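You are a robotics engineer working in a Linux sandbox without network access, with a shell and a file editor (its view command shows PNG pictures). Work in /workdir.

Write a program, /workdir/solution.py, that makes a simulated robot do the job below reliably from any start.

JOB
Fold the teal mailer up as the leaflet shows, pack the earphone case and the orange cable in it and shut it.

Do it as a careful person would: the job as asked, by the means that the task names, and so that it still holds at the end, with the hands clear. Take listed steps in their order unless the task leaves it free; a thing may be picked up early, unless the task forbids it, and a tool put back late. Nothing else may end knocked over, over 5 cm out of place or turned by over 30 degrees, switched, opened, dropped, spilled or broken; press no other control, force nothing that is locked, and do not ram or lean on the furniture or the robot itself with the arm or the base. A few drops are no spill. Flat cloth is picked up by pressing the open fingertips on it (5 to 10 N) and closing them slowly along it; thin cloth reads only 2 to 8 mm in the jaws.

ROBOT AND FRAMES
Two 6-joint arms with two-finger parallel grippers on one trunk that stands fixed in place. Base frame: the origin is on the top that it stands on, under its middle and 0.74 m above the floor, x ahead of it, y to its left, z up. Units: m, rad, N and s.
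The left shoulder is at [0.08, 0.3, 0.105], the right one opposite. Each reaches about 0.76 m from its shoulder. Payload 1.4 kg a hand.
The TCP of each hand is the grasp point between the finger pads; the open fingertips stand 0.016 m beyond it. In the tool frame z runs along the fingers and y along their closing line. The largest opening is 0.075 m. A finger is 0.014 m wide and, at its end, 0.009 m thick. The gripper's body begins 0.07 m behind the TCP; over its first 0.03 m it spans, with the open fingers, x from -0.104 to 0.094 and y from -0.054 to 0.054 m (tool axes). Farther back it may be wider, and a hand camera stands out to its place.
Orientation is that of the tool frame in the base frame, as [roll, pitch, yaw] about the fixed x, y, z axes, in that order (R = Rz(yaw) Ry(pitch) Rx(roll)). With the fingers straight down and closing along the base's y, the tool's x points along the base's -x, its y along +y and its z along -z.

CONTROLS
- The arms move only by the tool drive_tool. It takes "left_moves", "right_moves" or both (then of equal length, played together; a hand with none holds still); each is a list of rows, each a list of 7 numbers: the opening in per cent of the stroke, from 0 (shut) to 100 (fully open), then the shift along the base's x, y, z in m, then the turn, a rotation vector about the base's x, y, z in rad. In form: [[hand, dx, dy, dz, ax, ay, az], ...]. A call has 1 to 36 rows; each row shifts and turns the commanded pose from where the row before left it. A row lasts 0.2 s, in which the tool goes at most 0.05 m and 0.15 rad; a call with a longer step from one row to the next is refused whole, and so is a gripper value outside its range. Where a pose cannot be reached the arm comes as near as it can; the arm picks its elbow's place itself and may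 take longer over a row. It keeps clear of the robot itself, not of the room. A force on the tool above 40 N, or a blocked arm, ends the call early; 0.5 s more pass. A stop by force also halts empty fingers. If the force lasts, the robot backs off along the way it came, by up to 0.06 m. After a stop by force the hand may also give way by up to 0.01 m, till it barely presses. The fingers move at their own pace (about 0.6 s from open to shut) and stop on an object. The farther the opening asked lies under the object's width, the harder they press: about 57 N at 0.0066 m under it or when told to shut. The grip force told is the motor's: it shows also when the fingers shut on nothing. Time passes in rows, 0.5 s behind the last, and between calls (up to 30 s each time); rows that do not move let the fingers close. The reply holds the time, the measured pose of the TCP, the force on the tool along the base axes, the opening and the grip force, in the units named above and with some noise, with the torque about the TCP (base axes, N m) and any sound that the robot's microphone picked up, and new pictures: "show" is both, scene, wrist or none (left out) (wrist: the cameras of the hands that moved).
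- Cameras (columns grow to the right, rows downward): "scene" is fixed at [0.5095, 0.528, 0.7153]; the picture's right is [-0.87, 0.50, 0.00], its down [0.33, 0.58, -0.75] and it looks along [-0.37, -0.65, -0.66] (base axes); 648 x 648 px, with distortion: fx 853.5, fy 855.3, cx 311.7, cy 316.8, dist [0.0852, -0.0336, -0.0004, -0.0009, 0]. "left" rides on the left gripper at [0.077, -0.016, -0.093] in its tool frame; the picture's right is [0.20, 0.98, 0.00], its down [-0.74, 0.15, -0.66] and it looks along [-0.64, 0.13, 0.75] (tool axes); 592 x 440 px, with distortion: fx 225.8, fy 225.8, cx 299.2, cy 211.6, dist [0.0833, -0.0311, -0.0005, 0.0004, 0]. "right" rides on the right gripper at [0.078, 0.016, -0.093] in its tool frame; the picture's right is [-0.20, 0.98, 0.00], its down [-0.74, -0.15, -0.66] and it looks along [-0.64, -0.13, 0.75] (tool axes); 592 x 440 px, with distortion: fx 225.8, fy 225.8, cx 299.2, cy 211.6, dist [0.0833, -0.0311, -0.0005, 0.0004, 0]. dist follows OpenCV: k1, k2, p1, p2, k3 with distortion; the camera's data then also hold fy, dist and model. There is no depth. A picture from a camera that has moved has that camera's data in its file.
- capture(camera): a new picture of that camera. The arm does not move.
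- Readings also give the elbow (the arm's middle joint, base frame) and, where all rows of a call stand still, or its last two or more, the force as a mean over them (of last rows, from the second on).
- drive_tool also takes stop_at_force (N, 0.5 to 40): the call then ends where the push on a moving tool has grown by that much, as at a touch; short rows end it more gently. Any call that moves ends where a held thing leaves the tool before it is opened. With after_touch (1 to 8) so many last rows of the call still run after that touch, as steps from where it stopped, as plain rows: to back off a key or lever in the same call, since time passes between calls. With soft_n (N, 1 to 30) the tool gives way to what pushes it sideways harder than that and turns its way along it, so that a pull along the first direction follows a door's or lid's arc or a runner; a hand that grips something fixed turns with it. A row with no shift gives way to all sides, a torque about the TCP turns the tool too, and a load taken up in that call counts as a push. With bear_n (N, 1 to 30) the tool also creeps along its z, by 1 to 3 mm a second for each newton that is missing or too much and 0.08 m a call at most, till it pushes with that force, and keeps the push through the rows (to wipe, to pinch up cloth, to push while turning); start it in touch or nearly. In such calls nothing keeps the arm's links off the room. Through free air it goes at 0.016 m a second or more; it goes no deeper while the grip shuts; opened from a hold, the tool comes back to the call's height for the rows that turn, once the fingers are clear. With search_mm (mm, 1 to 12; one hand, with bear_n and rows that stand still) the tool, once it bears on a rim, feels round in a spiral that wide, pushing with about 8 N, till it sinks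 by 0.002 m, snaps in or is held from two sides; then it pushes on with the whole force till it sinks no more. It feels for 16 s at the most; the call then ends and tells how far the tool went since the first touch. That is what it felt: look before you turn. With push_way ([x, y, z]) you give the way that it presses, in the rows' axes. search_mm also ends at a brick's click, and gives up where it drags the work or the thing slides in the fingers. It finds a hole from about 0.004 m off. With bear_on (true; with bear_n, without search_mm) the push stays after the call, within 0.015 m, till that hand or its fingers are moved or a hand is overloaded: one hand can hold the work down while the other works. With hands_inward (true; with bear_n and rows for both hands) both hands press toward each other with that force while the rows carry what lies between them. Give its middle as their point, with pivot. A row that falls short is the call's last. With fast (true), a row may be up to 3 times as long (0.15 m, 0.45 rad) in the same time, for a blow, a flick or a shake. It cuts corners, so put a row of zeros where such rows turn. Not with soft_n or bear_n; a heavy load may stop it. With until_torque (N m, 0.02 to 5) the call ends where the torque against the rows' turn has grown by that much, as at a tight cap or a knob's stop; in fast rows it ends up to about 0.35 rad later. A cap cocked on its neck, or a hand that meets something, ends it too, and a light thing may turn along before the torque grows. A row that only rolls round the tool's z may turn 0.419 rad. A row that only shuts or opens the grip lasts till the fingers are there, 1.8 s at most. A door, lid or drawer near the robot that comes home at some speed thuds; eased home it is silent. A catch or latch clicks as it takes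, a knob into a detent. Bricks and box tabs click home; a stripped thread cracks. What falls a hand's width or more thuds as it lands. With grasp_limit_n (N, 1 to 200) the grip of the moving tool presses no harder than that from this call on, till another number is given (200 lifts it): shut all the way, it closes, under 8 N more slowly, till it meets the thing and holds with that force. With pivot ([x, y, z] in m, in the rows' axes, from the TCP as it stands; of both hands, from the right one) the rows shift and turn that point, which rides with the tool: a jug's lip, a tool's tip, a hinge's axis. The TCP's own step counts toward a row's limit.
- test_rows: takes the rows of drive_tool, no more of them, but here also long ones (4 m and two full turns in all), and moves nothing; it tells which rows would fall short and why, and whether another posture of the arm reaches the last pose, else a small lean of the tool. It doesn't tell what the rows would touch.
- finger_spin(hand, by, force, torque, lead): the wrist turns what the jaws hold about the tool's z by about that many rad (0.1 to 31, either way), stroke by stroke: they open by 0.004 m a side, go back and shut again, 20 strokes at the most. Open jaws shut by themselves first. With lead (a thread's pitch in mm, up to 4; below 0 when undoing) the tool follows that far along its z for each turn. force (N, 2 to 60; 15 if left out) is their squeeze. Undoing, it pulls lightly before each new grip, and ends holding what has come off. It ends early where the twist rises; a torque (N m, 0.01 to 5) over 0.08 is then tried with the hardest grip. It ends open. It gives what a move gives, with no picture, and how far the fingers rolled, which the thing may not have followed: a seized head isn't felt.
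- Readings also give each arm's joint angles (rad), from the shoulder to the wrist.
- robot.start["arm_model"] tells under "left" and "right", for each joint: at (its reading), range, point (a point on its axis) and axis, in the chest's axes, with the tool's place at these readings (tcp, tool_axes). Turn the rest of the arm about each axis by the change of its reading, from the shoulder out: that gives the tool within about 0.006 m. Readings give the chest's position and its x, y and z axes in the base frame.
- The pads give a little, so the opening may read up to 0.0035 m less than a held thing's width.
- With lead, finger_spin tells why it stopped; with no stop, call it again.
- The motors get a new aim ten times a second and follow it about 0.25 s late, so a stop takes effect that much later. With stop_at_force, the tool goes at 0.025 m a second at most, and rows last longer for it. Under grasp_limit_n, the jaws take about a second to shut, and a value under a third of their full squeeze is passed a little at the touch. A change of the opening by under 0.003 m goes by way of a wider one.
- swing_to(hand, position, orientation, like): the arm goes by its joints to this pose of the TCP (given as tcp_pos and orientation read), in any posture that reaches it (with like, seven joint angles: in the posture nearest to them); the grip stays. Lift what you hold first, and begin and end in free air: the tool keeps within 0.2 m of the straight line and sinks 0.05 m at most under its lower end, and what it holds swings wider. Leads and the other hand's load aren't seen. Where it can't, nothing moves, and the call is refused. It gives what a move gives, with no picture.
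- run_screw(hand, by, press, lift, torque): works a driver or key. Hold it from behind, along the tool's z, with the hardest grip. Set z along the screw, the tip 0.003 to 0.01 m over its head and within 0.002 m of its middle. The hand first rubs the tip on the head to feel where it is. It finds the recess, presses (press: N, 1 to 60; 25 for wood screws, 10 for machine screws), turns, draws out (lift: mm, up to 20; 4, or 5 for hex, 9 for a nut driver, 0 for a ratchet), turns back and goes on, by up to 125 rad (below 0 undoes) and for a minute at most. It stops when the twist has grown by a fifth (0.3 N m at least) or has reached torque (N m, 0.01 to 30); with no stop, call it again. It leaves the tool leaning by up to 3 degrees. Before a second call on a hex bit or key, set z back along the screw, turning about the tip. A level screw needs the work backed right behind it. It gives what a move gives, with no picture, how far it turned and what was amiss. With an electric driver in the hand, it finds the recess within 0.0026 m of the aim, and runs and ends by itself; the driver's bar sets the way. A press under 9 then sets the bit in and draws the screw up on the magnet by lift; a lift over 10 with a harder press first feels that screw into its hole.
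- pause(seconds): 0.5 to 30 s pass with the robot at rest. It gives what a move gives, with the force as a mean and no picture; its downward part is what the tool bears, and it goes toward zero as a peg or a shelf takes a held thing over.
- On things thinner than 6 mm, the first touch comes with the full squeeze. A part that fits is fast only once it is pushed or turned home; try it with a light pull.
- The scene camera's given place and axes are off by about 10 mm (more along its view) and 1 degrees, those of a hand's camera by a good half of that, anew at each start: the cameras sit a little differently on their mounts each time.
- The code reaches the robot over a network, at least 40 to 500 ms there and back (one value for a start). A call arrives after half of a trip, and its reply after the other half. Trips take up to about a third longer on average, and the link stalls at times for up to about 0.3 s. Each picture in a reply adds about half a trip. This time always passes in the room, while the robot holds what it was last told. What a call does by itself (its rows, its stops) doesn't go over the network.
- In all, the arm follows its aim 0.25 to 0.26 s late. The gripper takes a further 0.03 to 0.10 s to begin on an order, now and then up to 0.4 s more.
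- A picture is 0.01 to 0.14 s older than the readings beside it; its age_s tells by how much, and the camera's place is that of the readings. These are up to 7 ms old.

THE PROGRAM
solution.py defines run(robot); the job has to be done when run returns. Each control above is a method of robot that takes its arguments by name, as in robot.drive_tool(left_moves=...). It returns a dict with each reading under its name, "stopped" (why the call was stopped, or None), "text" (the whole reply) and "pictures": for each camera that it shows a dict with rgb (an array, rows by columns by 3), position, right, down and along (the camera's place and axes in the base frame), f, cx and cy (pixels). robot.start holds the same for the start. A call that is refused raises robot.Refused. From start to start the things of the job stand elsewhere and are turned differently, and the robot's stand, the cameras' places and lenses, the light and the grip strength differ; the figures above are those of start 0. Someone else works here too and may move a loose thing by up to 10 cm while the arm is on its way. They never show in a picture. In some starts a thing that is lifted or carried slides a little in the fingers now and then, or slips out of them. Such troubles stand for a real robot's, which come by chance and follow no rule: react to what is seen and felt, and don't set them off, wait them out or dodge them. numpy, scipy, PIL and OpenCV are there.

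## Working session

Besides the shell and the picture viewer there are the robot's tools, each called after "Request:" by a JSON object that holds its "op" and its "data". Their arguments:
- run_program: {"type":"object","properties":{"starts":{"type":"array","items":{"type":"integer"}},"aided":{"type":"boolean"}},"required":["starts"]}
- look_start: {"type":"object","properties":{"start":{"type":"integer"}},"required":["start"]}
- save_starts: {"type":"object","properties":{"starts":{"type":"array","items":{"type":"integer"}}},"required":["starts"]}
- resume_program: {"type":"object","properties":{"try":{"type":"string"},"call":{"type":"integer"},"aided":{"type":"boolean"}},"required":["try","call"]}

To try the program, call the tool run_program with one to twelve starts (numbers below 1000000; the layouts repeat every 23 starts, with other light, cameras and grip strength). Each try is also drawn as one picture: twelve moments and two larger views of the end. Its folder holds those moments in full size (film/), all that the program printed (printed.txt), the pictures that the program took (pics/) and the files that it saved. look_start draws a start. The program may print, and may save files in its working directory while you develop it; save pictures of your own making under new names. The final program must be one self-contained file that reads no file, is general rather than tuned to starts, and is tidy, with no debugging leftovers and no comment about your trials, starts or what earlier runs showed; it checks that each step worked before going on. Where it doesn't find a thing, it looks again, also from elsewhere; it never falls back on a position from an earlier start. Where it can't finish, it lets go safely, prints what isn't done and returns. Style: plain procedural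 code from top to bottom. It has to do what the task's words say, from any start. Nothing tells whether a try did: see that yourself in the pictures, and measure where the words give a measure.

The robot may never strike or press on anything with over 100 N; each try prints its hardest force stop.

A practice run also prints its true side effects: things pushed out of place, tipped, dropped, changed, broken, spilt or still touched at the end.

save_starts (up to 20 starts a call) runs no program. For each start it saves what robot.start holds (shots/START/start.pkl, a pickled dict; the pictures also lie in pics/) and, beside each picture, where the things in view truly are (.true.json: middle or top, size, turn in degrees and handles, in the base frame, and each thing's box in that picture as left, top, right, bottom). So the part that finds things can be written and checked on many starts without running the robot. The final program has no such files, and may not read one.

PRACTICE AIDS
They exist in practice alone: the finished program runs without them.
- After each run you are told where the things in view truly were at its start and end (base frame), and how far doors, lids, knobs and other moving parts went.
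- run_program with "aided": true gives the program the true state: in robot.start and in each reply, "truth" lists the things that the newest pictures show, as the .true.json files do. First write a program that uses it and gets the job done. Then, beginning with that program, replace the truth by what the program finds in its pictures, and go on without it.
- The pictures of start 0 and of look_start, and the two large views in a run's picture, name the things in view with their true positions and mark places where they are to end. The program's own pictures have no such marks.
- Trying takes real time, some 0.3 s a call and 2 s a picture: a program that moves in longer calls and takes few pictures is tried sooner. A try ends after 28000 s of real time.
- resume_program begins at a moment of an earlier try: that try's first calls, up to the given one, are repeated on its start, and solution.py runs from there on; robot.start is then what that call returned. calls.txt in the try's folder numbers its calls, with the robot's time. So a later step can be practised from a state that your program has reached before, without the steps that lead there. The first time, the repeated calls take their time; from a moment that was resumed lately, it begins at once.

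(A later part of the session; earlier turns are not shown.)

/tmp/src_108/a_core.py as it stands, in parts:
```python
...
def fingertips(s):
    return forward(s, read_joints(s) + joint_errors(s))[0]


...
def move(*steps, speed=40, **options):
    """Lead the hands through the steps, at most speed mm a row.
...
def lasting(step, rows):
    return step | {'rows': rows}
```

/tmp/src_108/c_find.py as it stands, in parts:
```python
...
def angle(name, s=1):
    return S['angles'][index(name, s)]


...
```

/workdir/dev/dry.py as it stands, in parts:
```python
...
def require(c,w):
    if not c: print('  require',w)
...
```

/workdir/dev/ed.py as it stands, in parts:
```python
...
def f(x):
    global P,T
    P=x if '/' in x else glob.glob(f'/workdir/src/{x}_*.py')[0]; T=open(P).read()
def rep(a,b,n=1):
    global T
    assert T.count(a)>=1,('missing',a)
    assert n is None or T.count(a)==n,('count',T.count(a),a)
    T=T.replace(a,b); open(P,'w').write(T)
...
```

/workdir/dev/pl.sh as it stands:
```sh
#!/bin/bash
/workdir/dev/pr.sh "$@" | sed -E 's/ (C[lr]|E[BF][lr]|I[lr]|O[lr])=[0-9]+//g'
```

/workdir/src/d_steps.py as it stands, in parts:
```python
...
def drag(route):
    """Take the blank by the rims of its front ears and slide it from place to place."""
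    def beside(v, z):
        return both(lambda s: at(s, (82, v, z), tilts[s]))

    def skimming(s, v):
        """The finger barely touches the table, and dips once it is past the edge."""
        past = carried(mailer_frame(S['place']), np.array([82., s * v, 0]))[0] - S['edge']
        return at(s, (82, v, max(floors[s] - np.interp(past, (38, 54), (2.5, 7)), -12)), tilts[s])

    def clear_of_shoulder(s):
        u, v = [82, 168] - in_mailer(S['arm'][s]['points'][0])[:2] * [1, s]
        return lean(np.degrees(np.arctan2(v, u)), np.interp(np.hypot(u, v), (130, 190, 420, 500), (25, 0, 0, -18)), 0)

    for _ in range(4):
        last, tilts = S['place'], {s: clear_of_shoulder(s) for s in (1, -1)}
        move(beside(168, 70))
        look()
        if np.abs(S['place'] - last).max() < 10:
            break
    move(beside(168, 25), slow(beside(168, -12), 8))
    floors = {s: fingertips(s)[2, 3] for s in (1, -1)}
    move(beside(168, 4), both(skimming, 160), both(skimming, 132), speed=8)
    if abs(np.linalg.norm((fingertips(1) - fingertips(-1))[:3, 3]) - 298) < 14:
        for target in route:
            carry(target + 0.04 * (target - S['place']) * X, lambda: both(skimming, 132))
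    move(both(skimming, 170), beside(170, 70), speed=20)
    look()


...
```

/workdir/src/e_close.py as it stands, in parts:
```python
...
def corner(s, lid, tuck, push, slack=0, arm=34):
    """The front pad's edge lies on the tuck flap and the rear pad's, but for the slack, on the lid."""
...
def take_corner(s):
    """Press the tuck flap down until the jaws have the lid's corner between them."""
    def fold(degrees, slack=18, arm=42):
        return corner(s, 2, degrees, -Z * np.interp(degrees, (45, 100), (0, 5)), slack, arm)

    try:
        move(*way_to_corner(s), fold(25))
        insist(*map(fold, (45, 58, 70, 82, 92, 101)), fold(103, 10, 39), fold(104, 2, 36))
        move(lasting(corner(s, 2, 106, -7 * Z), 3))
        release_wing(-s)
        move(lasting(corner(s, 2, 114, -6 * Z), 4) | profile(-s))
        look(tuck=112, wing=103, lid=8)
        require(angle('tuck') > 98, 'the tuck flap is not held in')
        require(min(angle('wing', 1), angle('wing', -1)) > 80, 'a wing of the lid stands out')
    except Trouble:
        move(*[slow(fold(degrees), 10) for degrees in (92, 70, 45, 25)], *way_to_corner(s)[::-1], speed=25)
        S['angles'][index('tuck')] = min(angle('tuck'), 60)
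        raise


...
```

```bash
cd /workdir && sed -n '296,345p' runs/109_start234/printed.txt | grep -v REACH | sed -E 's/ (C[lr]|E[BF][lr]|I[lr]|O[lr])=[0-9]+//g' | cut -c1-190; echo ------; sed -n '355,385p' runs/108_start217/printed.txt | grep -v REACH | sed -E 's/ (C[lr]|E[BF][lr]|I[lr]|O[lr])=[0-9]+//g' | cut -c1-190
```

```text
[442] insist:4 l(-23,4,184) e(-2,-1,3) w0 r(-58,-59,109) e(2,0,0) w4 |   
[443] insist:4 l(-25,4,177) e(-3,-1,2) w0 r(-56,-59,110) e(4,0,0) w4 |   
[444] break_tuck:17 l(-58,30,230) e(1,0,-3) w0 r(-58,-59,109) e(2,0,0) w4 |   
[445] break_tuck:19 l(-13,172,152) e(2,2,2) w75 |   
[449] LOOK break_tuck:20 309,-3,2 B=85 F=87 L=5 T=48 Wl=103 Wr=165 [0.84]
   BREAK 1.3 True 48.0
[450] take_corner:6 l(-63,6,207) e(-1,1,1) w40 |   
[451] insist:4 l(-57,6,195) e(-1,1,0) w54 |   
[452] insist:4 l(-57,5,183) e(-4,0,-2) w62 |   
[453] insist:4 l(-51,5,174) e(-1,0,-2) w67 |   
[454] insist:4 l(-49,5,165) e(1,0,-2) w69 |   
[455] insist:4 l(-48,5,156) e(2,0,-3) w71 |   
[456] insist:4 l(-49,5,153) e(1,0,0) w71 |   
[457] insist:4 l(-45,6,156) e(3,1,0) w58 |   
   STOP stopped in row 1 (left hand): the held thing left the tool; the commanded pose is now the measured one
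[459] insist:4 l(-45,4,160) e(1,-1,1) w46 |   
   STOP stopped in row 3 (left hand): the arm was blocked; the commanded pose is now the measured one
[460] take_corner:8 l(-42,0,171) e(4,-5,11) w42 |   
   STOP stopped in row 1 (left hand): the held thing left the tool; the commanded pose is now the measured one
[462] release_wing:4 r(-39,-159,140) e(-2,1,1) w55 |   
[463] take_corner:10 l(-43,2,159) e(4,-3,4) w41 r(13,-169,151) e(-2,1,1) w75 |   
[467] LOOK take_corner:11 312,-7,-2 B=86 F=87 L=11 T=101 Wl=103 Wr=94 [0.86]
[468] swing_lid:4 l(-30,5,155) e(7,0,1) w40 |   
[469] swing_lid:4 l(-19,5,149) e(7,0,-1) w40 |   
[470] swing_lid:4 l(-3,5,142) e(8,0,-1) w40 |   
[471] swing_lid:4 l(2,8,123) e(0,3,-10) w40 |   
[472] swing_lid:4 l(10,9,110) e(-3,4,-11) w40 |   
[473] swing_lid:4 l(17,9,101) e(-4,4,-10) w40 |   
[474] swing_lid:4 l(21,8,91) e(-5,3,-9) w40 |   
[475] swing_lid:4 l(25,8,84) e(-5,3,-5) w40 |   
[476] swing_lid:4 l(28,5,80) e(-4,0,2) w40 |   
[480] LOOK swing_lid:5 286,0,-1 B=86 F=87 L=80 T=70 Wl=106 Wr=112 [0.85]
[481] swing_lid:6 l(42,9,71) e(3,4,-6) w51 |   
[482] swing_lid:7 l(30,5,79) e(-6,0,-3) w58 |   
[483] press_lid:3 l(28,5,78) e(-8,0,0) w60 |   
[485] press_lid:7 l(48,14,144) e(-4,2,-6) w60 |   
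[486] press_lid:8 l(23,173,119) e(1,1,-6) w75 r(22,-171,127) e(0,1,2) w75 |   
[490] LOOK press_lid:9 275,4,-1 B=86 F=88 L=59 T=38 Wl=108 Wr=112 [0.86]
Trouble in shutting the lid: the lid is not down
[491] withdraw:16 l(38,186,197) e(1,1,-9) w75 |   
[492] withdraw:16 r(29,-190,212) e(-3,2,-3) w75 |   
[493] withdraw:19 l(39,213,192) e(1,3,-5) w75 |   
[494] withdraw:19 r(27,-209,210) e(-2,1,-2) w75 |   
[495] withdraw:20 l(-18,290,135) e(0,4,-5) w75 r(-13,-292,141) e(-2,2,1) w75 |   
[500] regroup:7 l(19,178,118) e(-3,6,-7) w75 r(20,-175,125) e(-2,-3,0) w75 |   
[504] LOOK regroup:8 275,4,-1 B=87 F=88 L=58 T=39 Wl=104 Wr=104 [0.88]
[505] settle:7 r(21,-171,124) e(-2,1,-1) w75 |   
[506] settle:7 r(23,-172,126) e(-1,0,1) w75 |   
[507] settle:7 l(20,178,119) e(-2,6,-6) w75 |   
[508] settle:7 l(20,176,117) e(-2,4,-8) w75 |   
------
[516] insist:4 l(-28,0,180) e(-6,-5,10) w0 r(-52,-61,112) e(8,-2,0) w4 |   
[517] break_tuck:17 l(-58,28,232) e(1,-2,-2) w0 r(-57,-60,114) e(3,-2,2) w4 |   
[518] break_tuck:19 l(-14,169,152) e(1,-1,2) w75 |   
[522] LOOK break_tuck:20 309,1,3 B=86 F=86 L=5 T=52 Wl=102 Wr=172 [0.82]
   BREAK 1.3 True 51.991825615783306
[523] take_corner:6 l(-61,5,208) e(1,0,2) w40 |   
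[524] insist:4 l(-55,5,197) e(1,0,3) w54 |   
[525] insist:4 l(-53,5,183) e(-1,0,-3) w62 |   
[526] insist:4 l(-51,5,173) e(-1,0,-3) w67 |   
[527] insist:4 l(-50,6,164) e(-1,1,-2) w70 |   
[528] insist:4 l(-49,5,159) e(1,0,0) w71 |   
[529] insist:4 l(-49,5,157) e(1,0,4) w71 |   
[530] insist:4 l(-45,4,160) e(2,-1,5) w58 |   
[531] insist:4 l(-43,4,163) e(3,-1,4) w46 |   
   STOP stopped in row 3 (left hand): the held thing left the tool; the commanded pose is now the measured one
   STOP stopped in row 4 (left hand): the arm was blocked; the commanded pose is now the measured one
[533] take_corner:8 l(-42,-4,179) e(4,-9,20) w42 |   
[534] release_wing:4 r(-39,-159,139) e(-2,1,0) w56 |   
[535] take_corner:10 l(-41,0,160) e(6,-5,4) w40 r(14,-168,151) e(-1,2,1) w75 |   
[539] LOOK take_corner:11 310,-3,0 B=86 F=86 L=14 T=95 Wl=103 Wr=105 [0.85]
[540] take_corner:15 l(-70,177,172) e(-2,7,-22) w60 |   
Trouble in shutting the lid: the tuck flap is not held in
[541] withdraw:16 l(-80,236,210) e(-1,4,-21) w75 |   
[542] withdraw:16 r(25,-214,211) e(-1,3,-2) w75 |   
[543] withdraw:19 l(-65,239,188) e(-5,4,-22) w75 |   
[544] withdraw:19 r(23,-212,210) e(-2,2,-1) w75 |   
[545] withdraw:20 l(-58,299,124) e(-6,7,-16) w75 r(-49,-288,140) e(-1,0,0) w75 |   
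[550] regroup:7 l(16,183,107) e(-6,11,-18) w75 r(20,-171,124) e(-2,1,-1) w75 |   
[554] LOOK regroup:8 310,0,0 B=86 F=86 L=7 T=51 Wl=101 Wr=104 [0.75]
[555] settle:7 l(18,181,106) e(-3,9,-19) w75 |   
[556] settle:7 l(16,178,106) e(-5,7,-19) w75 |   
```

```bash
cd /workdir && for f in runs/10[689]_*/printed.txt; do echo -n "$f "; grep -E "LOOK take_corner" $f | sed -E 's/.* T=([0-9]+).*/T=\1/' | tr '\n' ' '; echo; done; grep -hE "take_corner:" runs/109_start225/printed.txt | cut -c1-170
```

```text
runs/106_start115/printed.txt T=115 
runs/106_start116/printed.txt T=20 
runs/106_start120/printed.txt T=115 
runs/106_start123/printed.txt T=115 
runs/106_start126/printed.txt 
runs/106_start128/printed.txt T=115 
runs/106_start129/printed.txt T=115 
runs/106_start130/printed.txt T=115 
runs/106_start131/printed.txt T=115 
runs/106_start133/printed.txt T=115 
runs/106_start134/printed.txt T=115 
runs/106_start155/printed.txt 
runs/108_start211/printed.txt T=116 
runs/108_start212/printed.txt T=116 T=116 
runs/108_start213/printed.txt T=115 T=115 
runs/108_start214/printed.txt T=115 
runs/108_start215/printed.txt T=141 T=152 
runs/108_start216/printed.txt T=115 
runs/108_start217/printed.txt T=95 T=118 
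runs/108_start218/printed.txt T=113 
runs/108_start219/printed.txt T=117 
runs/108_start220/printed.txt T=117 T=118 
runs/108_start221/printed.txt 
runs/108_start224/printed.txt T=115 
runs/109_start225/printed.txt T=115 
runs/109_start226/printed.txt T=115 
runs/109_start227/printed.txt T=114 
runs/109_start228/printed.txt T=116 
runs/109_start229/printed.txt T=115 
runs/109_start230/printed.txt T=115 
runs/109_start231/printed.txt T=118 
runs/109_start232/printed.txt T=115 
runs/109_start233/printed.txt T=115 
runs/109_start234/printed.txt T=101 
runs/109_start235/printed.txt T=116 
runs/109_start247/printed.txt T=116 
[561] take_corner:6 l(-68,5,209) e(-6,0,2) w40 |   
[571] take_corner:8 l(-45,3,158) e(1,-2,-1) w42 |   
[574] take_corner:10 l(-41,6,150) e(6,1,-6) w40 r(14,-170,149) e(-1,0,-1) w75 |   
[578] LOOK take_corner:11 321,2,-1 B=85 Cl=79 Cr=76 EBl=90 EBr=89 EFl=90 EFr=92 F=88 Il=95 Ir=94 L=9 Ol=89 Or=88 T=115 Wl=103 Wr=106 [0.83]
```

```bash
cd /workdir && cp -r src /tmp/src_109 && python3 - <<'EOF'
exec(open('dev/ed.py').read())
f('e')
rep("move(lasting(corner(s, 2, 106, -7 * Z), 3))", "move(corner(s, 2, 106, -7 * Z))")
rep("require(angle('tuck') > 98, ", "require(angle('tuck') > 108, ")
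f('d')
rep("if abs(np.linalg.norm((fingertips(1) - fingertips(-1))[:3, 3]) - 298) < 14:", "if 284 < np.linalg.norm((fingertips(1) - fingertips(-1))[:3, 3]) < 320:  # the blank is between the fingers")
EOF
cat src/b_vision.py src/c_find.py; python3 dev/dry.py 106_start133 case 2>&1 | tail -5
```

```text
# ---------------------------------------------------------------- pictures

def sample_blank():
    """A map of the flat blank (2 cells a mm), points along the panels' rims and points on them."""
    chart = np.full((840, 940), -1, np.int8)
    rim = []
    for k, (_, _, _, outline) in enumerate(PANELS.values()):
        corners = np.array(outline, float)
        cv2.fillPoly(chart, [np.round(16 * (corners[:, ::-1] + [235, 295])).astype(np.int32)], k, shift=3)
        sense = np.sign(cv2.contourArea(corners.astype(np.float32), True))
        for a, b in zip(corners, np.roll(corners, -1, 0)):
            length = np.linalg.norm(b - a)
            count = max(1, int(length / 4))
            outward = sense * np.array([b[1] - a[1], a[0] - b[0]]) / length
            rim += [(k, *(a + (b - a) * (i + 0.5) / count), 0, *outward, 0) for i in range(count)]
    cells = np.mgrid[10:840:28, 8:940:28].reshape(2, -1).T
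    cells = cells[chart[tuple(cells.T)] >= 0]
    rim = np.array(rim)
    return (chart, rim[:, 0].astype(int), rim[:, 1:4], rim[:, 4:],
            chart[tuple(cells.T)], np.c_[cells / 2 - [295, 235], np.full(len(cells), CARD / 2)])


CHART, RIM_PANEL, RIM, RIM_OUTWARD, SPOT_PANEL, SPOTS = sample_blank()
CUT = CHART[tuple(np.round(2 * ((RIM + 2 * RIM_OUTWARD)[:, :2] + [295, 235])).astype(int).T)] < 0
FOLLOWS = np.eye(len(KEYS), dtype=bool)          # [a, b]: panel a moves with the crease of b
for _child, _parent in enumerate(PARENTS[1:], 1):
    FOLLOWS[_child] |= FOLLOWS[_parent]
CORNERS = np.array([(*corner, CARD / 2) for panel in PANELS.values() for corner in panel[3]])
CORNER_PANEL = np.repeat(range(len(KEYS)), [len(panel[3]) for panel in PANELS.values()])
CUBE = np.array([(x, y, z) for x in (-1, 1) for y in (-1, 1) for z in (-1, 1)])


def make_view(s, picture):
    """A picture without its distortion, with colour maps and the readings that go with it."""
    lens = np.array([[picture['f'], 0, picture['cx']], [0, picture.get('fy', picture['f']), picture['cy']], [0, 0, 1]])
    rgb = cv2.undistort(picture['rgb'], lens, np.array(picture.get('dist', np.zeros(5)), float))
    red, green, blue = cv2.split(cv2.GaussianBlur(rgb.astype(np.float32), (0, 0), 0.7) + 6)
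    axes = Rotation.from_matrix(np.c_[picture['right'], picture['down'], picture['along']]).as_matrix()
    view = dict(side=s, lens=lens, camera=frame(axes, 1000 * np.array(picture['position'])), rgb=(red, green, blue),
                teal=np.log(green / red) - 2 * np.maximum(0, np.log(blue / green) - 0.15),
                joints={h: read_joints(h) for h in (1, -1)}, widths={h: read_width(h) for h in (1, -1)})
    view['hidden'] = robot_mask(view) | cv2.dilate(np.uint8(rgb.max(2) == 0), np.ones((7, 7)))
    return view


def take(*sides):
    """New views from these cameras, once the arms have come to rest."""
    wait(0.5)
    return [make_view(s, S['robot'].capture(camera=NAME[s])['pictures'][NAME[s]]) for s in sides]


def camera(view, errors=None, slack=0):
    """The camera's true frame, and how it moves with each joint's error and with those of its mount."""
    s = view['side']
    errors = S['errors'][s] if errors is None else errors
    pose = view['camera'] @ frame(Rotation.from_rotvec(np.radians(errors[9:])).as_matrix(), errors[6:9])
    twists = np.zeros((6, 6))
    if s:
        tips, twists, _ = forward(s, view['joints'][s] + np.radians(errors[:6] + slack))
        pose = tips @ np.linalg.inv(forward(s, view['joints'][s])[0]) @ pose
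    axes = pose[:3, :3].T
    return pose, np.r_[np.radians(twists), np.c_[axes, 0 * axes], np.radians(np.c_[np.cross(pose[:3, 3], axes), axes])]


def project(view, pose, points):
    """The pixels of points, and their depths."""
    seen = (points - pose[:3, 3]) @ pose[:3, :3] @ view['lens'].T
    return seen[..., :2] / np.maximum(seen[..., 2:], 1), seen[..., 2]


def pick(image, pixels, outside=0):
    """The image's values at these pixels."""
    if not pixels.size:
        return np.zeros(pixels.shape[:-1])
    flat = np.clip(pixels, -9, 9999).reshape(-1, pixels.shape[-2], 2).astype(np.float32)
    values = cv2.remap(image, flat, None, cv2.INTER_LINEAR, borderMode=cv2.BORDER_CONSTANT, borderValue=outside)
    return values.reshape(pixels.shape[:-1])


def robot_mask(view):
    """Where the robot itself may stand in the picture."""
    finger = np.array([(7, 0, -1), (7, 4, -1), (-7, 0, -1), (-7, 4, -1), (8, 12, -28),
                       (10, 0, -84), (10, 20, -84), (-62, 0, -84), (-62, 20, -84)])
    solids = [CUBE * [42, 42, 40] + [0, 0, 40], CUBE * [20, 20, 400] + [0, 0, 400]]
    for s in (1, -1):
        tips, _, links = forward(s, view['joints'][s] + joint_errors(s))
        parts = [(finger + [0, view['widths'][s] / 2, 0]) * [1, side, 1] for side in (1, -1)]
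        parts.append(CUBE * [36, 54, 20] + [-18, 0, -105])
        if s != view['side']:
            parts += [CUBE * [55, 20, 22] + [45, -16 * s, -125], CUBE * [32, 32, 45] + [0, 0, -140]]
            hubs = carried(links, S['arm'][s]['points'])
            solids += [np.r_[a + 30 * CUBE, b + 30 * CUBE] for a, b in zip(hubs, hubs[1:])]
        solids += [carried(tips, part) for part in parts]
    mask, pose = np.zeros(view['teal'].shape, np.uint8), camera(view)[0]
    for solid in solids:
        pixels, depths = project(view, pose, solid)
        if (depths > 10).sum() > 2:
            cv2.fillConvexPoly(mask, cv2.convexHull(pixels[depths > 10].astype(np.int32)), 1)
    return cv2.dilate(mask, np.ones((11, 11)))


def first_hit(frames, eye, points):
    """How far along the way from the eye to each point the mailer is first met (1 is at the point)."""
    eyes = np.einsum('kji,kj->ki', frames[:, :3, :3], eye - frames[:, :3, 3])
    ways = (points - eye) @ frames[:, :3, :3]
    shares = (CARD * (eyes[:, 2:] > CARD / 2) - eyes[:, 2:]) / (ways[..., 2] + 1e-9)
    cells = 2 * (eyes[:, None, :2] + shares[..., None] * ways[..., :2] + [295, 235])
    cells = np.clip(np.round(cells), 0, np.array(CHART.shape) - 1).astype(int)
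    met = (CHART[cells[..., 0], cells[..., 1]] == np.arange(len(frames))[:, None]) & (shares > 0)
    return np.where(met, shares, np.inf).min(0)


def visible_rim(view, pose, frames):
    """The rim points in sight: panel, place, pixel, the picture's outward direction there,
    pixels a mm along the rim, and whether no card lies behind."""
    eye, parts = pose[:3, 3], frames[RIM_PANEL]
    upper = np.einsum('kj,kj->k', frames[:, :3, 2], eye - frames[:, :3, 3]) > CARD / 2
    points = carried(parts, RIM + np.outer(upper[RIM_PANEL], CARD * Z))
    outward = np.einsum('nij,nj->ni', parts[:, :3, :3], RIM_OUTWARD)
    along = np.cross(parts[:, :3, 2], outward)
    pixels, depths = project(view, pose, points)
    across = (project(view, pose, points + along)[0] - pixels)[:, ::-1] * [1, -1]
    scale = np.linalg.norm(across, axis=1) + 1e-9
    spread = ((project(view, pose, points + outward)[0] - pixels) * across).sum(1) / scale
    i = np.flatnonzero((depths > 25) & (np.abs(spread) > 0.08) & (pick(view['hidden'], pixels, 1) == 0))
    hits = first_hit(frames, eye, points[i] - outward[i])
    i = i[(hits > 0.99) & np.isfinite(hits)]
    aside = np.cross(points[i] - eye, along[i])
    aside *= (np.sign((aside * outward[i]).sum(1)) / np.linalg.norm(aside, axis=1))[:, None]
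    free = np.isinf(first_hit(frames, eye, points[i] + aside * np.maximum(2, 3 * depths[i, None] / view['lens'][0, 0])))
    return RIM_PANEL[i], points[i], pixels[i], across[i] * (np.sign(spread) / scale)[i, None], scale[i], free


def find_edges(view, pixels, across, reach):
    """How many pixels beyond each rim point the teal ends, and whether it does within reach."""
    offsets = np.arange(-reach - 3, reach + 4.)
    lines = pixels[:, None] + offsets[:, None] * across[:, None]
    teal = pick(view['teal'], lines) > 0.4
    level = pick(view['rgb'][1] - view['rgb'][0], lines)
    fall = level[:, :-2] - level[:, 2:]
    ends = teal[:, :-6] & ~teal[:, 6:] & (pick(view['hidden'], lines, 1)[:, 3:-3] == 0)
    score = ends * np.clip(fall[:, 2:-2] / np.maximum(level[:, :-6] + 8, 8), 0, 1) * (1 - np.abs(offsets[3:-3]) / (2 * reach))
    best, n = score.argmax(1), np.arange(len(pixels))
    before, peak, after = fall[n, best + 1], fall[n, best + 2], fall[n, best + 3]
    fine = np.clip((before - after) / np.minimum(2 * (before - 2 * peak + after), -1e-3), -1, 1)
    return offsets[best + 3] + fine, score[n, best] > 0.1


def fit(views, doubt, reaches=(18, 12, 8, 5, 4, 4), learn=False):
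    """Bring the mailer's place and creases to where the views show them; doubt is by how many
    degrees each crease may be off. With learn, the errors of joints and mounts are kept too.
    Returns the share of the mailer's outline that is found where it should be."""
    n, sides = 3 + len(KEYS), list(NAME)
    prior = np.r_[S['place'], S['angles'], *S['errors'].values(), np.zeros(6 * len(views))]
    weights = np.diag(np.r_[30, 30, 10, np.maximum(doubt, 0.01), np.ones(36), np.full(6 * len(views), 0.2)] ** -2.)
    weights[n:n + 36, n:n + 36] = S['certainty']
    x = prior.copy()
    for reach in reaches:
        frames, hinges = folded(x[3:n], x[:3])
        whole = np.array([[1, 0, 0, 0, 0, 0], [0, 1, 0, 0, 0, 0], np.radians([x[1], -x[0], 0, 0, 0, 1])])
        slopes, misses, trusts, expected = [], [], [], 1e-9
        for k, view in enumerate(views):
            own, play = n + 12 * sides.index(view['side']), n + 36 + 6 * k
            pose, twists = camera(view, x[own:own + 12], x[play:play + 6])
            panel, points, pixels, across, scale, free = visible_rim(view, pose, frames)
            miss, found = find_edges(view, pixels, across, reach)
            pull = np.stack([((project(view, pose, points + 0.1 * e)[0] - pixels) * across).sum(1) / 0.1 for e in (X, Y, Z)], 1)
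            wrench = np.c_[pull, np.cross(points, pull)]
            slope = np.zeros((len(points), len(x)))
            slope[:, :3] = wrench @ whole.T
            slope[:, 3:n] = np.radians(wrench @ hinges.T) * FOLLOWS[panel]
            slope[:, own:own + 12] = -wrench @ twists.T
            slope[:, play:play + 6] = slope[:, own:own + 6]
            trust, used = np.minimum(1, scale / 1.5), found & free
            slopes.append(slope[used]), misses.append(miss[used]), trusts.append(trust[used])
            expected += trust[free].sum()
        slope, miss, trust = np.concatenate(slopes), np.concatenate(misses), np.concatenate(trusts)
        change, spread = np.zeros(len(x)), max(reach / 5, 0.8)
        for _ in range(6):
            weight = trust / (1 + ((miss - slope @ change) / spread) ** 2) / (2 * spread) ** 2
            certainty = slope.T @ (slope * weight[:, None]) + weights
            change = np.linalg.solve(certainty, slope.T @ (weight * miss) + weights @ (prior - x))
        x += change
    S.update(place=x[:3], angles=x[3:n])
    if learn:
        S['errors'] = dict(zip(sides, x[n:n + 36].reshape(3, 12)))
        S['certainty'] = np.linalg.inv(np.linalg.inv(certainty)[n:n + 36, n:n + 36])
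    return trust[np.abs(miss - slope @ change) < 1.5].sum() / expected


def evidence(view):
    """1 where the picture is teal, 0 where the robot may hide the mailer, -1 elsewhere."""
    return cv2.GaussianBlur(np.where(view['teal'] > 0.4, 1, view['hidden'] - 1.).astype(np.float32), (0, 0), 3)


def silhouette(view, pose, frames):
    """The mailer's shape in the picture, at a quarter of its size."""
    shape = np.zeros(np.array(view['teal'].shape) // 4, np.uint8)
    seen = (carried(frames[CORNER_PANEL], CORNERS) - pose[:3, 3]) @ pose[:3, :3] @ view['lens'].T
    for corners in np.split(seen, np.flatnonzero(np.diff(CORNER_PANEL)) + 1):
        if corners[:, 2].min() < 15:
            shares = np.linspace(0, 1, 12)[:, None]
            corners = (corners[:, None] + shares * (np.roll(corners, -1, 0) - corners)[:, None]).reshape(-1, 3)
            corners = corners[corners[:, 2] >= 15]
        if len(corners) > 2:
            cv2.fillPoly(shape, [(4 * (corners[:, :2] / corners[:, 2:] - 1.5)).astype(np.int32)], 1, shift=4)
    return shape


def cut_edge(view, pose, frames, panel, lines):
    """How well the panel's cut edge lies on the thin pale lines of the picture."""
    own, eye = CUT & (RIM_PANEL == panel), pose[:3, 3]
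    points = carried(frames[panel], RIM[own] + CARD / 2 * Z)
    outward, sight = RIM_OUTWARD[own] @ frames[panel, :3, :3].T, eye - points
    pixels, depths = project(view, pose, points)
    facing = (outward * sight).sum(1) > 0.25 * np.linalg.norm(sight, axis=1)
    return pick(lines, pixels[facing & (depths > 25) & (first_hit(frames, eye, points + outward) > 0.98)]).sum()


def pale_lines(view):
    """Up to 1 on thin pale lines within the teal, a little below 0 on plain teal."""
    closed = cv2.morphologyEx(view['teal'], cv2.MORPH_CLOSE, np.ones((7, 7)))
    lines = cv2.dilate(np.clip((closed - view['teal']) / 0.25, 0, 1), np.ones((3, 3)))
    return cv2.GaussianBlur(((lines - 0.3) * (closed > 0.4) * (view['hidden'] == 0)).astype(np.float32), (0, 0), 1)


def match(views, starts, doubt):
    """From each start (place and creases), climb to where the mailer's shape covers the teal
    best, and keep the best; then try all angles of the doubtful flaps. Returns the share of
    the teal that this explains."""
    maps = [cv2.resize(evidence(view), None, fx=0.25, fy=0.25, interpolation=cv2.INTER_AREA) for view in views]
    maps = [teal / max(teal[teal > 0].sum(), 600) for teal in maps]
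    poses = [camera(view)[0] for view in views]
    spread = np.r_[20, 20, 8, doubt]
    loose = np.flatnonzero(spread > 4)

    def worth(x):
        frames = folded(x[3:], x[:3])[0]
        covered = sum((teal * silhouette(view, pose, frames)).sum() for view, pose, teal in zip(views, poses, maps))
        return covered - 0.006 * np.log1p(((x - starts[0])[loose] / spread[loose]) ** 2).sum()

    ends = []
    for x in starts:
        best = worth(x)
        for size in (1.6, 0.8, 0.8, 0.4, 0.4, 0.2):
            for k in loose:
                for step in np.outer([1, -1], size * spread[k] * np.eye(len(x))[k]):
                    while (gain := worth(x + step) - best) > 0:
                        x, best = x + step, best + gain
        ends.append((best, x))
    x = max(ends, key=lambda end: end[0])[1]
    lines = [pale_lines(view) for view in views]
    for flap in set(loose[3:] - 3) - set(PARENTS) - {index('inner', 1), index('inner', -1)}:
        tried = [np.where(np.arange(len(x)) == 3 + flap, degrees, x) for degrees in range(-84, 174, 4)]
        x = max(tried, key=lambda x: worth(x) + 0.003 * sum(
            cut_edge(view, pose, folded(x[3:], x[:3])[0], flap, line) for view, pose, line in zip(views, poses, lines)))
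    S.update(place=x[:3], angles=x[3:])
    return worth(x) / (sum(teal[teal > 0].sum() for teal in maps) + 1e-9)


def search(views, centre, spans, steps):
    """Put the mailer at that place of a grid where it covers the most teal."""
    spots = carried(folded(S['angles'])[0][SPOT_PANEL], SPOTS)
    xs, ys, yaws = (c + np.arange(-span, span + 1, step) for c, span, step in zip(centre, spans, steps))
    shifts = np.array([(x, y, 0) for x in xs for y in ys])
    scores = np.zeros((len(yaws), len(shifts)))
    for view in views:
        pose, teal = camera(view)[0], evidence(view)
        for i, yaw in enumerate(yaws):
            scores[i] += pick(teal, project(view, pose, shifts[:, None] + spots @ turn(Z, yaw).T)[0]).sum(1)
    i, j = np.unravel_index(scores.argmax(), scores.shape)
    S['place'] = np.array([*shifts[j, :2], yaws[i]], float)


def judge(views, starts, doubt):
    """Fit the mailer to the views; returns how well they agree with it then, up to 1."""
    covered = match(views, starts, doubt)
    return min(covered, fit(views, doubt, (12, 8, 5, 4, 4)))


def survey(views):
    """Seek the mailer all round its last place, with every crease in doubt that is not latched."""
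    doubt = np.array([1. if s in S['latched'] and name != 'wing' else 15 for name, s in KEYS])
    doubt[0] = 0
    last = np.r_[S['place'], S['angles']]
    search(views, S['place'], (110, 110, 30), (10, 10, 6))
    require(judge(views, [last, np.r_[S['place'], S['angles']]], doubt) > 0.45, 'the mailer is not seen lying as it should')


def interpret(views, side, expected):
    before = np.r_[S['place'], S['angles']]
    doubt = np.array([15. if name == 'wing' else 3 for name, _ in KEYS])
    doubt[0] = 0
    for name, degrees in expected.items():
        for s in [side] if side else [1, -1]:
            S['angles'][index(name, s)], doubt[index(name, s)] = degrees, 15
    if expected.get('tuck', 0) > 105:  # if it has slipped out of the jaws, it has sprung far back
        doubt[index('tuck')] = 50
    after = np.r_[S['place'], S['angles']]
    if judge(views, [after, (before + after) / 2, before] if expected else [after], doubt) < 0.62:
        S.update(place=after[:3], angles=after[3:])
        survey(views)


def look(side=0, **expected):
    """Look at the mailer from where the hands are. The creases named have been worked on and
    should stand at about these angles."""
    S['views'] = take(1, -1, 0)
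    interpret(S['views'], side, expected)


def angle(name, s=1):
    return S['angles'][index(name, s)]


# ---------------------------------------------------------------- the table and the loose things

TABLE = np.moveaxis(np.mgrid[-60:480:2., -700:600:2.], 0, -1)
SIZES = {'earphone case': (62, 46, 20), 'orange cable': (102, 29, 19)}


def from_above(view, image, z, outside=0):
    """The image as a map of the level plane at height z."""
    pixels, depths = project(view, camera(view)[0], np.dstack([TABLE, np.full(TABLE.shape[:2], z)]))
    return np.where(depths > 20, pick(image.astype(np.float32), pixels, outside), outside)


def table_edge(views, axis):
    """The x (axis 0) or y (axis 1) at which the table's pale top meets the wooden strip along its
    front or its left side; inf if that is not in sight."""
    def mapped(view, image):
        return np.moveaxis(from_above(view, image & (view['hidden'] == 0), 0), axis, 0) > 0.5

    cells, places = np.moveaxis(TABLE, axis, 0)[6:-6, :, [axis, 1 - axis]], []
    for view in views:
        red, green, _ = view['rgb']
        strip, top = mapped(view, red > 1.55 * green), mapped(view, (np.abs(np.log(red / green)) < 0.25) & (green > 70))
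        meets = top[:-12] & top[3:-9] & ~strip[5:-7] & strip[6:-6] & strip[9:-3] & (np.abs(cells[..., 1]) < 340)
        places += [place - [1, 30] for place in cells[meets] if place[0] > 220]
    if len(places) < 30:
        return np.inf
    out, along = np.transpose(places)
    lines = [(np.median(out - slope * along), slope) for slope in np.arange(-0.08, 0.081, 0.005)]
    return min(lines, key=lambda line: np.minimum(np.abs(out - line[0] - line[1] * along), 8).mean() + 5 * abs(line[1]))[0]


def spot(thing, views):
    """(x, y, yaw, share in sight) of the thing in the view that shows most of it, or None."""
    length, width, height = SIZES[thing]
    best = None
    for view in views:
        red, green, blue = view['rgb']
        warm, yellow = np.log(red / green), np.log(green / blue)
        top = TABLE[..., 0] < S['edge']
        if thing == 'earphone case':
            coloured = (yellow < -0.22) & (warm > 0.02) & (warm - yellow > 0.42)
        else:
            coloured = (warm > 0.33) & (yellow > 0.45) & (yellow > 0.7 * warm)
            top &= TABLE[..., 1] < S['left edge'] - 15  # the wooden strip has nearly the cable's colour
        layers = [cv2.morphologyEx(np.uint8(from_above(view, coloured, z) > 0.5), cv2.MORPH_CLOSE, np.ones((6, 6)))
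                  for z in (0.3 * height, 0.75 * height)]
        count, labels = cv2.connectedComponents(cv2.morphologyEx(layers[0] & layers[1] & top, cv2.MORPH_OPEN, np.ones((3, 3))))
        for label in range(1, count):
            cells = TABLE[labels == label]
            (x, y), (a, b), yaw = cv2.minAreaRect(cells.astype(np.float32))
            a, b, yaw = (a, b, yaw) if a > b else (b, a, yaw + 90)
            share = 4 * len(cells) / (length * width)
            slant = np.hypot(*(view['camera'][:2, 3] - (x, y))) / view['camera'][2, 3]
            worth = min(share, 0.7) - 0.1 * (view['side'] == 0) - slant / 25
            if share > 0.1 and a < 1.4 * length and b < width + 22 and slant < 2.5 and (not best or worth > best[0]):
                best = worth, np.array([x, y, yaw, share])
== cable 25
  require the orange cable does not lie well in the box
== lid 52
ok 154
again ok
```

```bash
cd /workdir && cat src/[a-y]_*.py > solution.py && python3 -m py_compile solution.py && python3 -m pyflakes solution.py 2>&1 | head; grep -nE "truth|open\(|RESUME|print\(" solution.py; awk 'length>130' solution.py | wc -l
```

```text
python3.13: No module named pyflakes
1698:            print(f'Trouble in {words}: {trouble}')
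1708:            print('Not done:', ', '.join(words for words, *_ in JOB[number:]))
1711:    print('The mailer is folded, packed and shut.')
0
```

Request:
{"op": "run_program", "data": {"starts": [270,236,237,238,239,240,241,242,243,244,245,246]}}

```text
start 270: the program ran to its end; ended at 1071 s after 552 calls; force stops 0; side effects: none; picture: runs/110_start270/film.png
truly, at the start (base frame, m): teal mailer middle [0.151, -0.102, 0.002], turned 113.0 degrees; earphone case middle [0.151, 0.207, 0.01], turned 90.0 degrees; teal mailer inside top [0.147, -0.103, 0.003], turned 113.0 degrees; orange cable middle [0.187, -0.385, 0.009], turned 162.0 degrees; yellow cloth middle [0.131, -0.615, 0.006]; blue towel middle [-0.143, -0.617, 0.01]; teal mailer right front ear middle [0.185, 0.038, 0.002], turned to -0.0 degrees (shut 90.0, open 0.0); teal mailer left inner wall middle [0.228, -0.28, 0.002], turned to 0.0 degrees (shut 90.0, open 0.0); teal mailer left wall top middle [0.214, -0.249, 0.002], turned to 0.0 degrees (shut 90.0, open 0.0); teal mailer right inner wall middle [0.074, 0.076, 0.002], turned to 0.0 degrees (shut 90.0, open 0.0); teal mailer right wall top middle [0.087, 0.045, 0.002], turned to 0.0 degrees (shut 90.0, open 0.0); teal mailer left lid wing middle [0.032, -0.268, 0.002], turned to 0.0 degrees (shut 90.0, open 0.0); teal mailer left back ear middle [0.117, -0.242, 0.002], turned to 0.0 degrees (shut 90.0, open 0.0); teal mailer front wall middle [0.231, -0.067, 0.002], turned to 0.0 degrees (shut 90.0, open 0.0); teal mailer right outer wall middle [0.101, 0.013, 0.002], turned to -0.0 degrees (shut 90.0, open 0.0); teal mailer left outer wall middle [0.2, -0.217, 0.002], turned to -0.0 degrees (shut 90.0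, open 0.0)
truly, at the end (base frame, m): teal mailer right wall top middle [0.29, 0.095, 0.065], turned to 88.1 degrees (shut 90.0, open 0.0); teal mailer left wall top middle [0.299, -0.085, 0.065], turned to 86.2 degrees (shut 90.0, open 0.0); teal mailer right outer wall middle [0.29, 0.099, 0.033], turned to 89.6 degrees (shut 90.0, open 0.0); teal mailer right inner wall middle [0.29, 0.091, 0.034], turned to 91.3 degrees (shut 90.0, open 0.0); teal mailer left outer wall middle [0.299, -0.088, 0.033], turned to 89.6 degrees (shut 90.0, open 0.0); teal mailer right lid wing middle [0.289, 0.082, 0.04], turned to 103.2 degrees (shut 90.0, open 0.0); teal mailer left inner wall middle [0.299, -0.081, 0.034], turned to 93.1 degrees (shut 90.0, open 0.0); teal mailer lid middle [0.293, 0.005, 0.062], turned to 92.0 degrees (shut 90.0, open 0.0); teal mailer back wall middle [0.238, 0.002, 0.033], turned to 90.4 degrees (shut 90.0, open 0.0); teal mailer tuck flap middle [0.348, 0.008, 0.032], turned to 87.5 degrees (shut 90.0, open 0.0); teal mailer front wall middle [0.351, 0.008, 0.033], turned to 89.2 degrees (shut 90.0, open 0.0); yellow cloth middle [0.131, -0.615, 0.006]
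truly, parts that move: teal mailer right front ear turns from 90 (shut) to 0 (open) degrees: -0 at the start, -40.1 to 159.8 on the way, 89.5 at the end; teal mailer left inner wall turns from 90 (shut) to 0 (open) degrees: 0 at the start, 0 to 110.4 on the way, 93.1 at the end; teal mailer left wall top turns from 90 (shut) to 0 (open) degrees: 0 at the start, 0 to 91.8 on the way, 86.2 at the end; teal mailer right inner wall turns from 90 (shut) to 0 (open) degrees: 0 at the start, 0 to 109.9 on the way, 91.3 at the end; teal mailer right wall top turns from 90 (shut) to 0 (open) degrees: 0 at the start, 0 to 98.7 on the way, 88.1 at the end; teal mailer left lid wing turns from 90 (shut) to 0 (open) degrees: 0 at the start, -2 to 172 on the way, 103.2 at the end; teal mailer left back ear turns from 90 (shut) to 0 (open) degrees: 0 at the start, -58.6 to 168.8 on the way, 89.5 at the end; teal mailer front wall turns from 90 (shut) to 0 (open) degrees: 0 at the start, -1.1 to 149.8 on the way, 89.2 at the end
Trouble in packing the orange cable: the orange cable is not in the hand
The mailer is folded, packed and shut.

start 236: the program ran to its end; ended at 844 s after 574 calls; force stops 1, the hardest at 40 N; side effects: none; picture: runs/110_start236/film.png
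truly, at the start (base frame, m): teal mailer middle [0.208, -0.114, 0.002], turned 101.0 degrees; earphone case middle [0.165, 0.182, 0.01], turned 92.0 degrees; teal mailer inside top [0.204, -0.114, 0.003], turned 101.0 degrees; orange cable middle [0.152, -0.439, 0.009], turned 156.0 degrees; teal mailer left front ear middle [0.314, -0.21, 0.002], turned to -0.0 degrees (shut 90.0, open 0.0); teal mailer left inner wall middle [0.244, -0.304, 0.002], turned to 0.0 degrees (shut 90.0, open 0.0); teal mailer left wall top middle [0.238, -0.271, 0.002], turned to 0.0 degrees (shut 90.0, open 0.0); teal mailer left outer wall middle [0.231, -0.236, 0.002], turned to -0.0 degrees (shut 90.0, open 0.0); teal mailer front wall middle [0.294, -0.097, 0.002], turned to 0.0 degrees (shut 90.0, open 0.0); teal mailer left back ear middle [0.144, -0.243, 0.002], turned to 0.0 degrees (shut 90.0, open 0.0); teal mailer right inner wall middle [0.172, 0.077, 0.002], turned to 0.0 degrees (shut 90.0, open 0.0); teal mailer back wall middle [0.121, -0.13, 0.002], turned to -0.0 degrees (shut 90.0, open 0.0); teal mailer right wall top middle [0.178, 0.043, 0.002], turned to 0.0 degrees (shut 90.0, open 0.0); teal mailer left lid wing middle [0.056, -0.25, 0.002], turned to 0.0 degrees (shut 90.0, open 0.0); yellow cloth middle [0.181, -0.615, 0.006]; teal mailer lid middle [0.036, -0.146, 0.002], turned to -0.0 degrees (shut 90.0, open 0.0)
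truly, at the end (base frame, m): teal mailer middle [0.293, 0.015, 0.002], turned 92.0 degrees; teal mailer right wall top middle [0.29, 0.105, 0.065], turned to 80.5 degrees (shut 90.0, open 0.0); teal mailer right outer wall middle [0.29, 0.108, 0.033], turned to 89.6 degrees (shut 90.0, open 0.0); teal mailer right inner wall middle [0.29, 0.101, 0.035], turned to 98.8 degrees (shut 90.0, open 0.0); teal mailer right front ear middle [0.325, 0.106, 0.034], turned to 89.5 degrees (shut 90.0, open 0.0); teal mailer left wall top middle [0.295, -0.075, 0.065], turned to 85.9 degrees (shut 90.0, open 0.0); teal mailer left outer wall middle [0.295, -0.079, 0.033], turned to 89.6 degrees (shut 90.0, open 0.0); teal mailer left inner wall middle [0.295, -0.072, 0.034], turned to 93.4 degrees (shut 90.0, open 0.0); teal mailer left front ear middle [0.33, -0.074, 0.034], turned to 89.9 degrees (shut 90.0, open 0.0); teal mailer lid middle [0.292, 0.015, 0.062], turned to 91.5 degrees (shut 90.0, open 0.0); teal mailer tuck flap middle [0.346, 0.016, 0.032], turned to 87.9 degrees (shut 90.0, open 0.0); teal mailer front wall middle [0.353, 0.016, 0.033], turned to 83.5 degrees (shut 90.0, open 0.0); yellow cloth middle [0.181, -0.615, 0.006]
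truly, parts that move: teal mailer left front ear turns from 90 (shut) to 0 (open) degrees: -0 at the start, -47.7 to 161.1 on the way, 89.9 at the end; teal mailer left inner wall turns from 90 (shut) to 0 (open) degrees: 0 at the start, 0 to 113.3 on the way, 93.4 at the end; teal mailer left wall top turns from 90 (shut) to 0 (open) degrees: 0 at the start, 0 to 93 on the way, 85.9 at the end; teal mailer left outer wall turns from 90 (shut) to 0 (open) degrees: -0 at the start, -0 to 91.1 on the way, 89.6 at the end; teal mailer front wall turns from 90 (shut) to 0 (open) degrees: 0 at the start, -1.6 to 151.8 on the way, 83.5 at the end; teal mailer left back ear turns from 90 (shut) to 0 (open) degrees: 0 at the start, -60.8 to 169.6 on the way, 89.5 at the end; teal mailer right inner wall turns from 90 (shut) to 0 (open) degrees: 0 at the start, 0 to 110.3 on the way, 98.8 at the end; teal mailer back wall turns from 90 (shut) to 0 (open) degrees: -0 at the start, -0.8 to 157.3 on the way, 90.1 at the end
Trouble in rolling the right wall: the side wall's tabs have not clicked
The mailer is folded, packed and shut.

start 237: the program ran to its end; ended at 803 s after 490 calls; force stops 0; side effects: none; picture: runs/110_start237/film.png
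truly, at the start (base frame, m): teal mailer middle [0.171, -0.112, 0.002], turned 116.0 degrees; earphone case middle [0.153, 0.225, 0.01], turned 95.0 degrees; teal mailer inside top [0.168, -0.114, 0.003], turned 116.0 degrees; orange cable middle [0.188, -0.385, 0.009], turned 154.0 degrees; yellow cloth middle [0.181, -0.565, 0.006]; blue towel middle [-0.093, -0.567, 0.01]; teal mailer right front ear middle [0.198, 0.029, 0.002], turned to -0.0 degrees (shut 90.0, open 0.0); teal mailer left inner wall middle [0.257, -0.287, 0.002], turned to 0.0 degrees (shut 90.0, open 0.0); teal mailer left lid wing middle [0.061, -0.284, 0.002], turned to 0.0 degrees (shut 90.0, open 0.0); teal mailer left wall top middle [0.242, -0.256, 0.002], turned to 0.0 degrees (shut 90.0, open 0.0); teal mailer left back ear middle [0.144, -0.254, 0.002], turned to 0.0 degrees (shut 90.0, open 0.0); teal mailer right inner wall middle [0.086, 0.062, 0.002], turned to 0.0 degrees (shut 90.0, open 0.0); teal mailer right wall top middle [0.101, 0.031, 0.002], turned to 0.0 degrees (shut 90.0, open 0.0); teal mailer front wall middle [0.25, -0.074, 0.002], turned to 0.0 degrees (shut 90.0, open 0.0); teal mailer left outer wall middle [0.226, -0.225, 0.002], turned to -0.0 degrees (shut 90.0, open 0.0); teal mailer right outer wall middle [0.116, 0.0, 0.002], turned to -0.0 degrees (shut 90.0, open 0.0)
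truly, at the end (base frame, m): teal mailer right wall top middle [0.298, 0.095, 0.065], turned to 87.8 degrees (shut 90.0, open 0.0); teal mailer left wall top middle [0.304, -0.085, 0.065], turned to 85.5 degrees (shut 90.0, open 0.0); teal mailer right outer wall middle [0.298, 0.099, 0.033], turned to 89.5 degrees (shut 90.0, open 0.0); teal mailer right inner wall middle [0.298, 0.092, 0.034], turned to 91.6 degrees (shut 90.0, open 0.0); teal mailer left outer wall middle [0.304, -0.088, 0.033], turned to 89.5 degrees (shut 90.0, open 0.0); teal mailer right front ear middle [0.333, 0.096, 0.034], turned to 89.5 degrees (shut 90.0, open 0.0); teal mailer right lid wing middle [0.294, 0.082, 0.039], turned to 102.9 degrees (shut 90.0, open 0.0); teal mailer left inner wall middle [0.304, -0.081, 0.034], turned to 93.8 degrees (shut 90.0, open 0.0); teal mailer left front ear middle [0.339, -0.084, 0.034], turned to 89.5 degrees (shut 90.0, open 0.0); teal mailer lid middle [0.297, 0.005, 0.062], turned to 94.8 degrees (shut 90.0, open 0.0); teal mailer back wall middle [0.243, 0.003, 0.033], turned to 87.6 degrees (shut 90.0, open 0.0); teal mailer tuck flap middle [0.353, 0.007, 0.032], turned to 84.2 degrees (shut 90.0, open 0.0); yellow cloth middle [0.181, -0.565, 0.006]; teal mailer front wall middle [0.361, 0.007, 0.033], turned to 83.8 degrees (shut 90.0, open 0.0)
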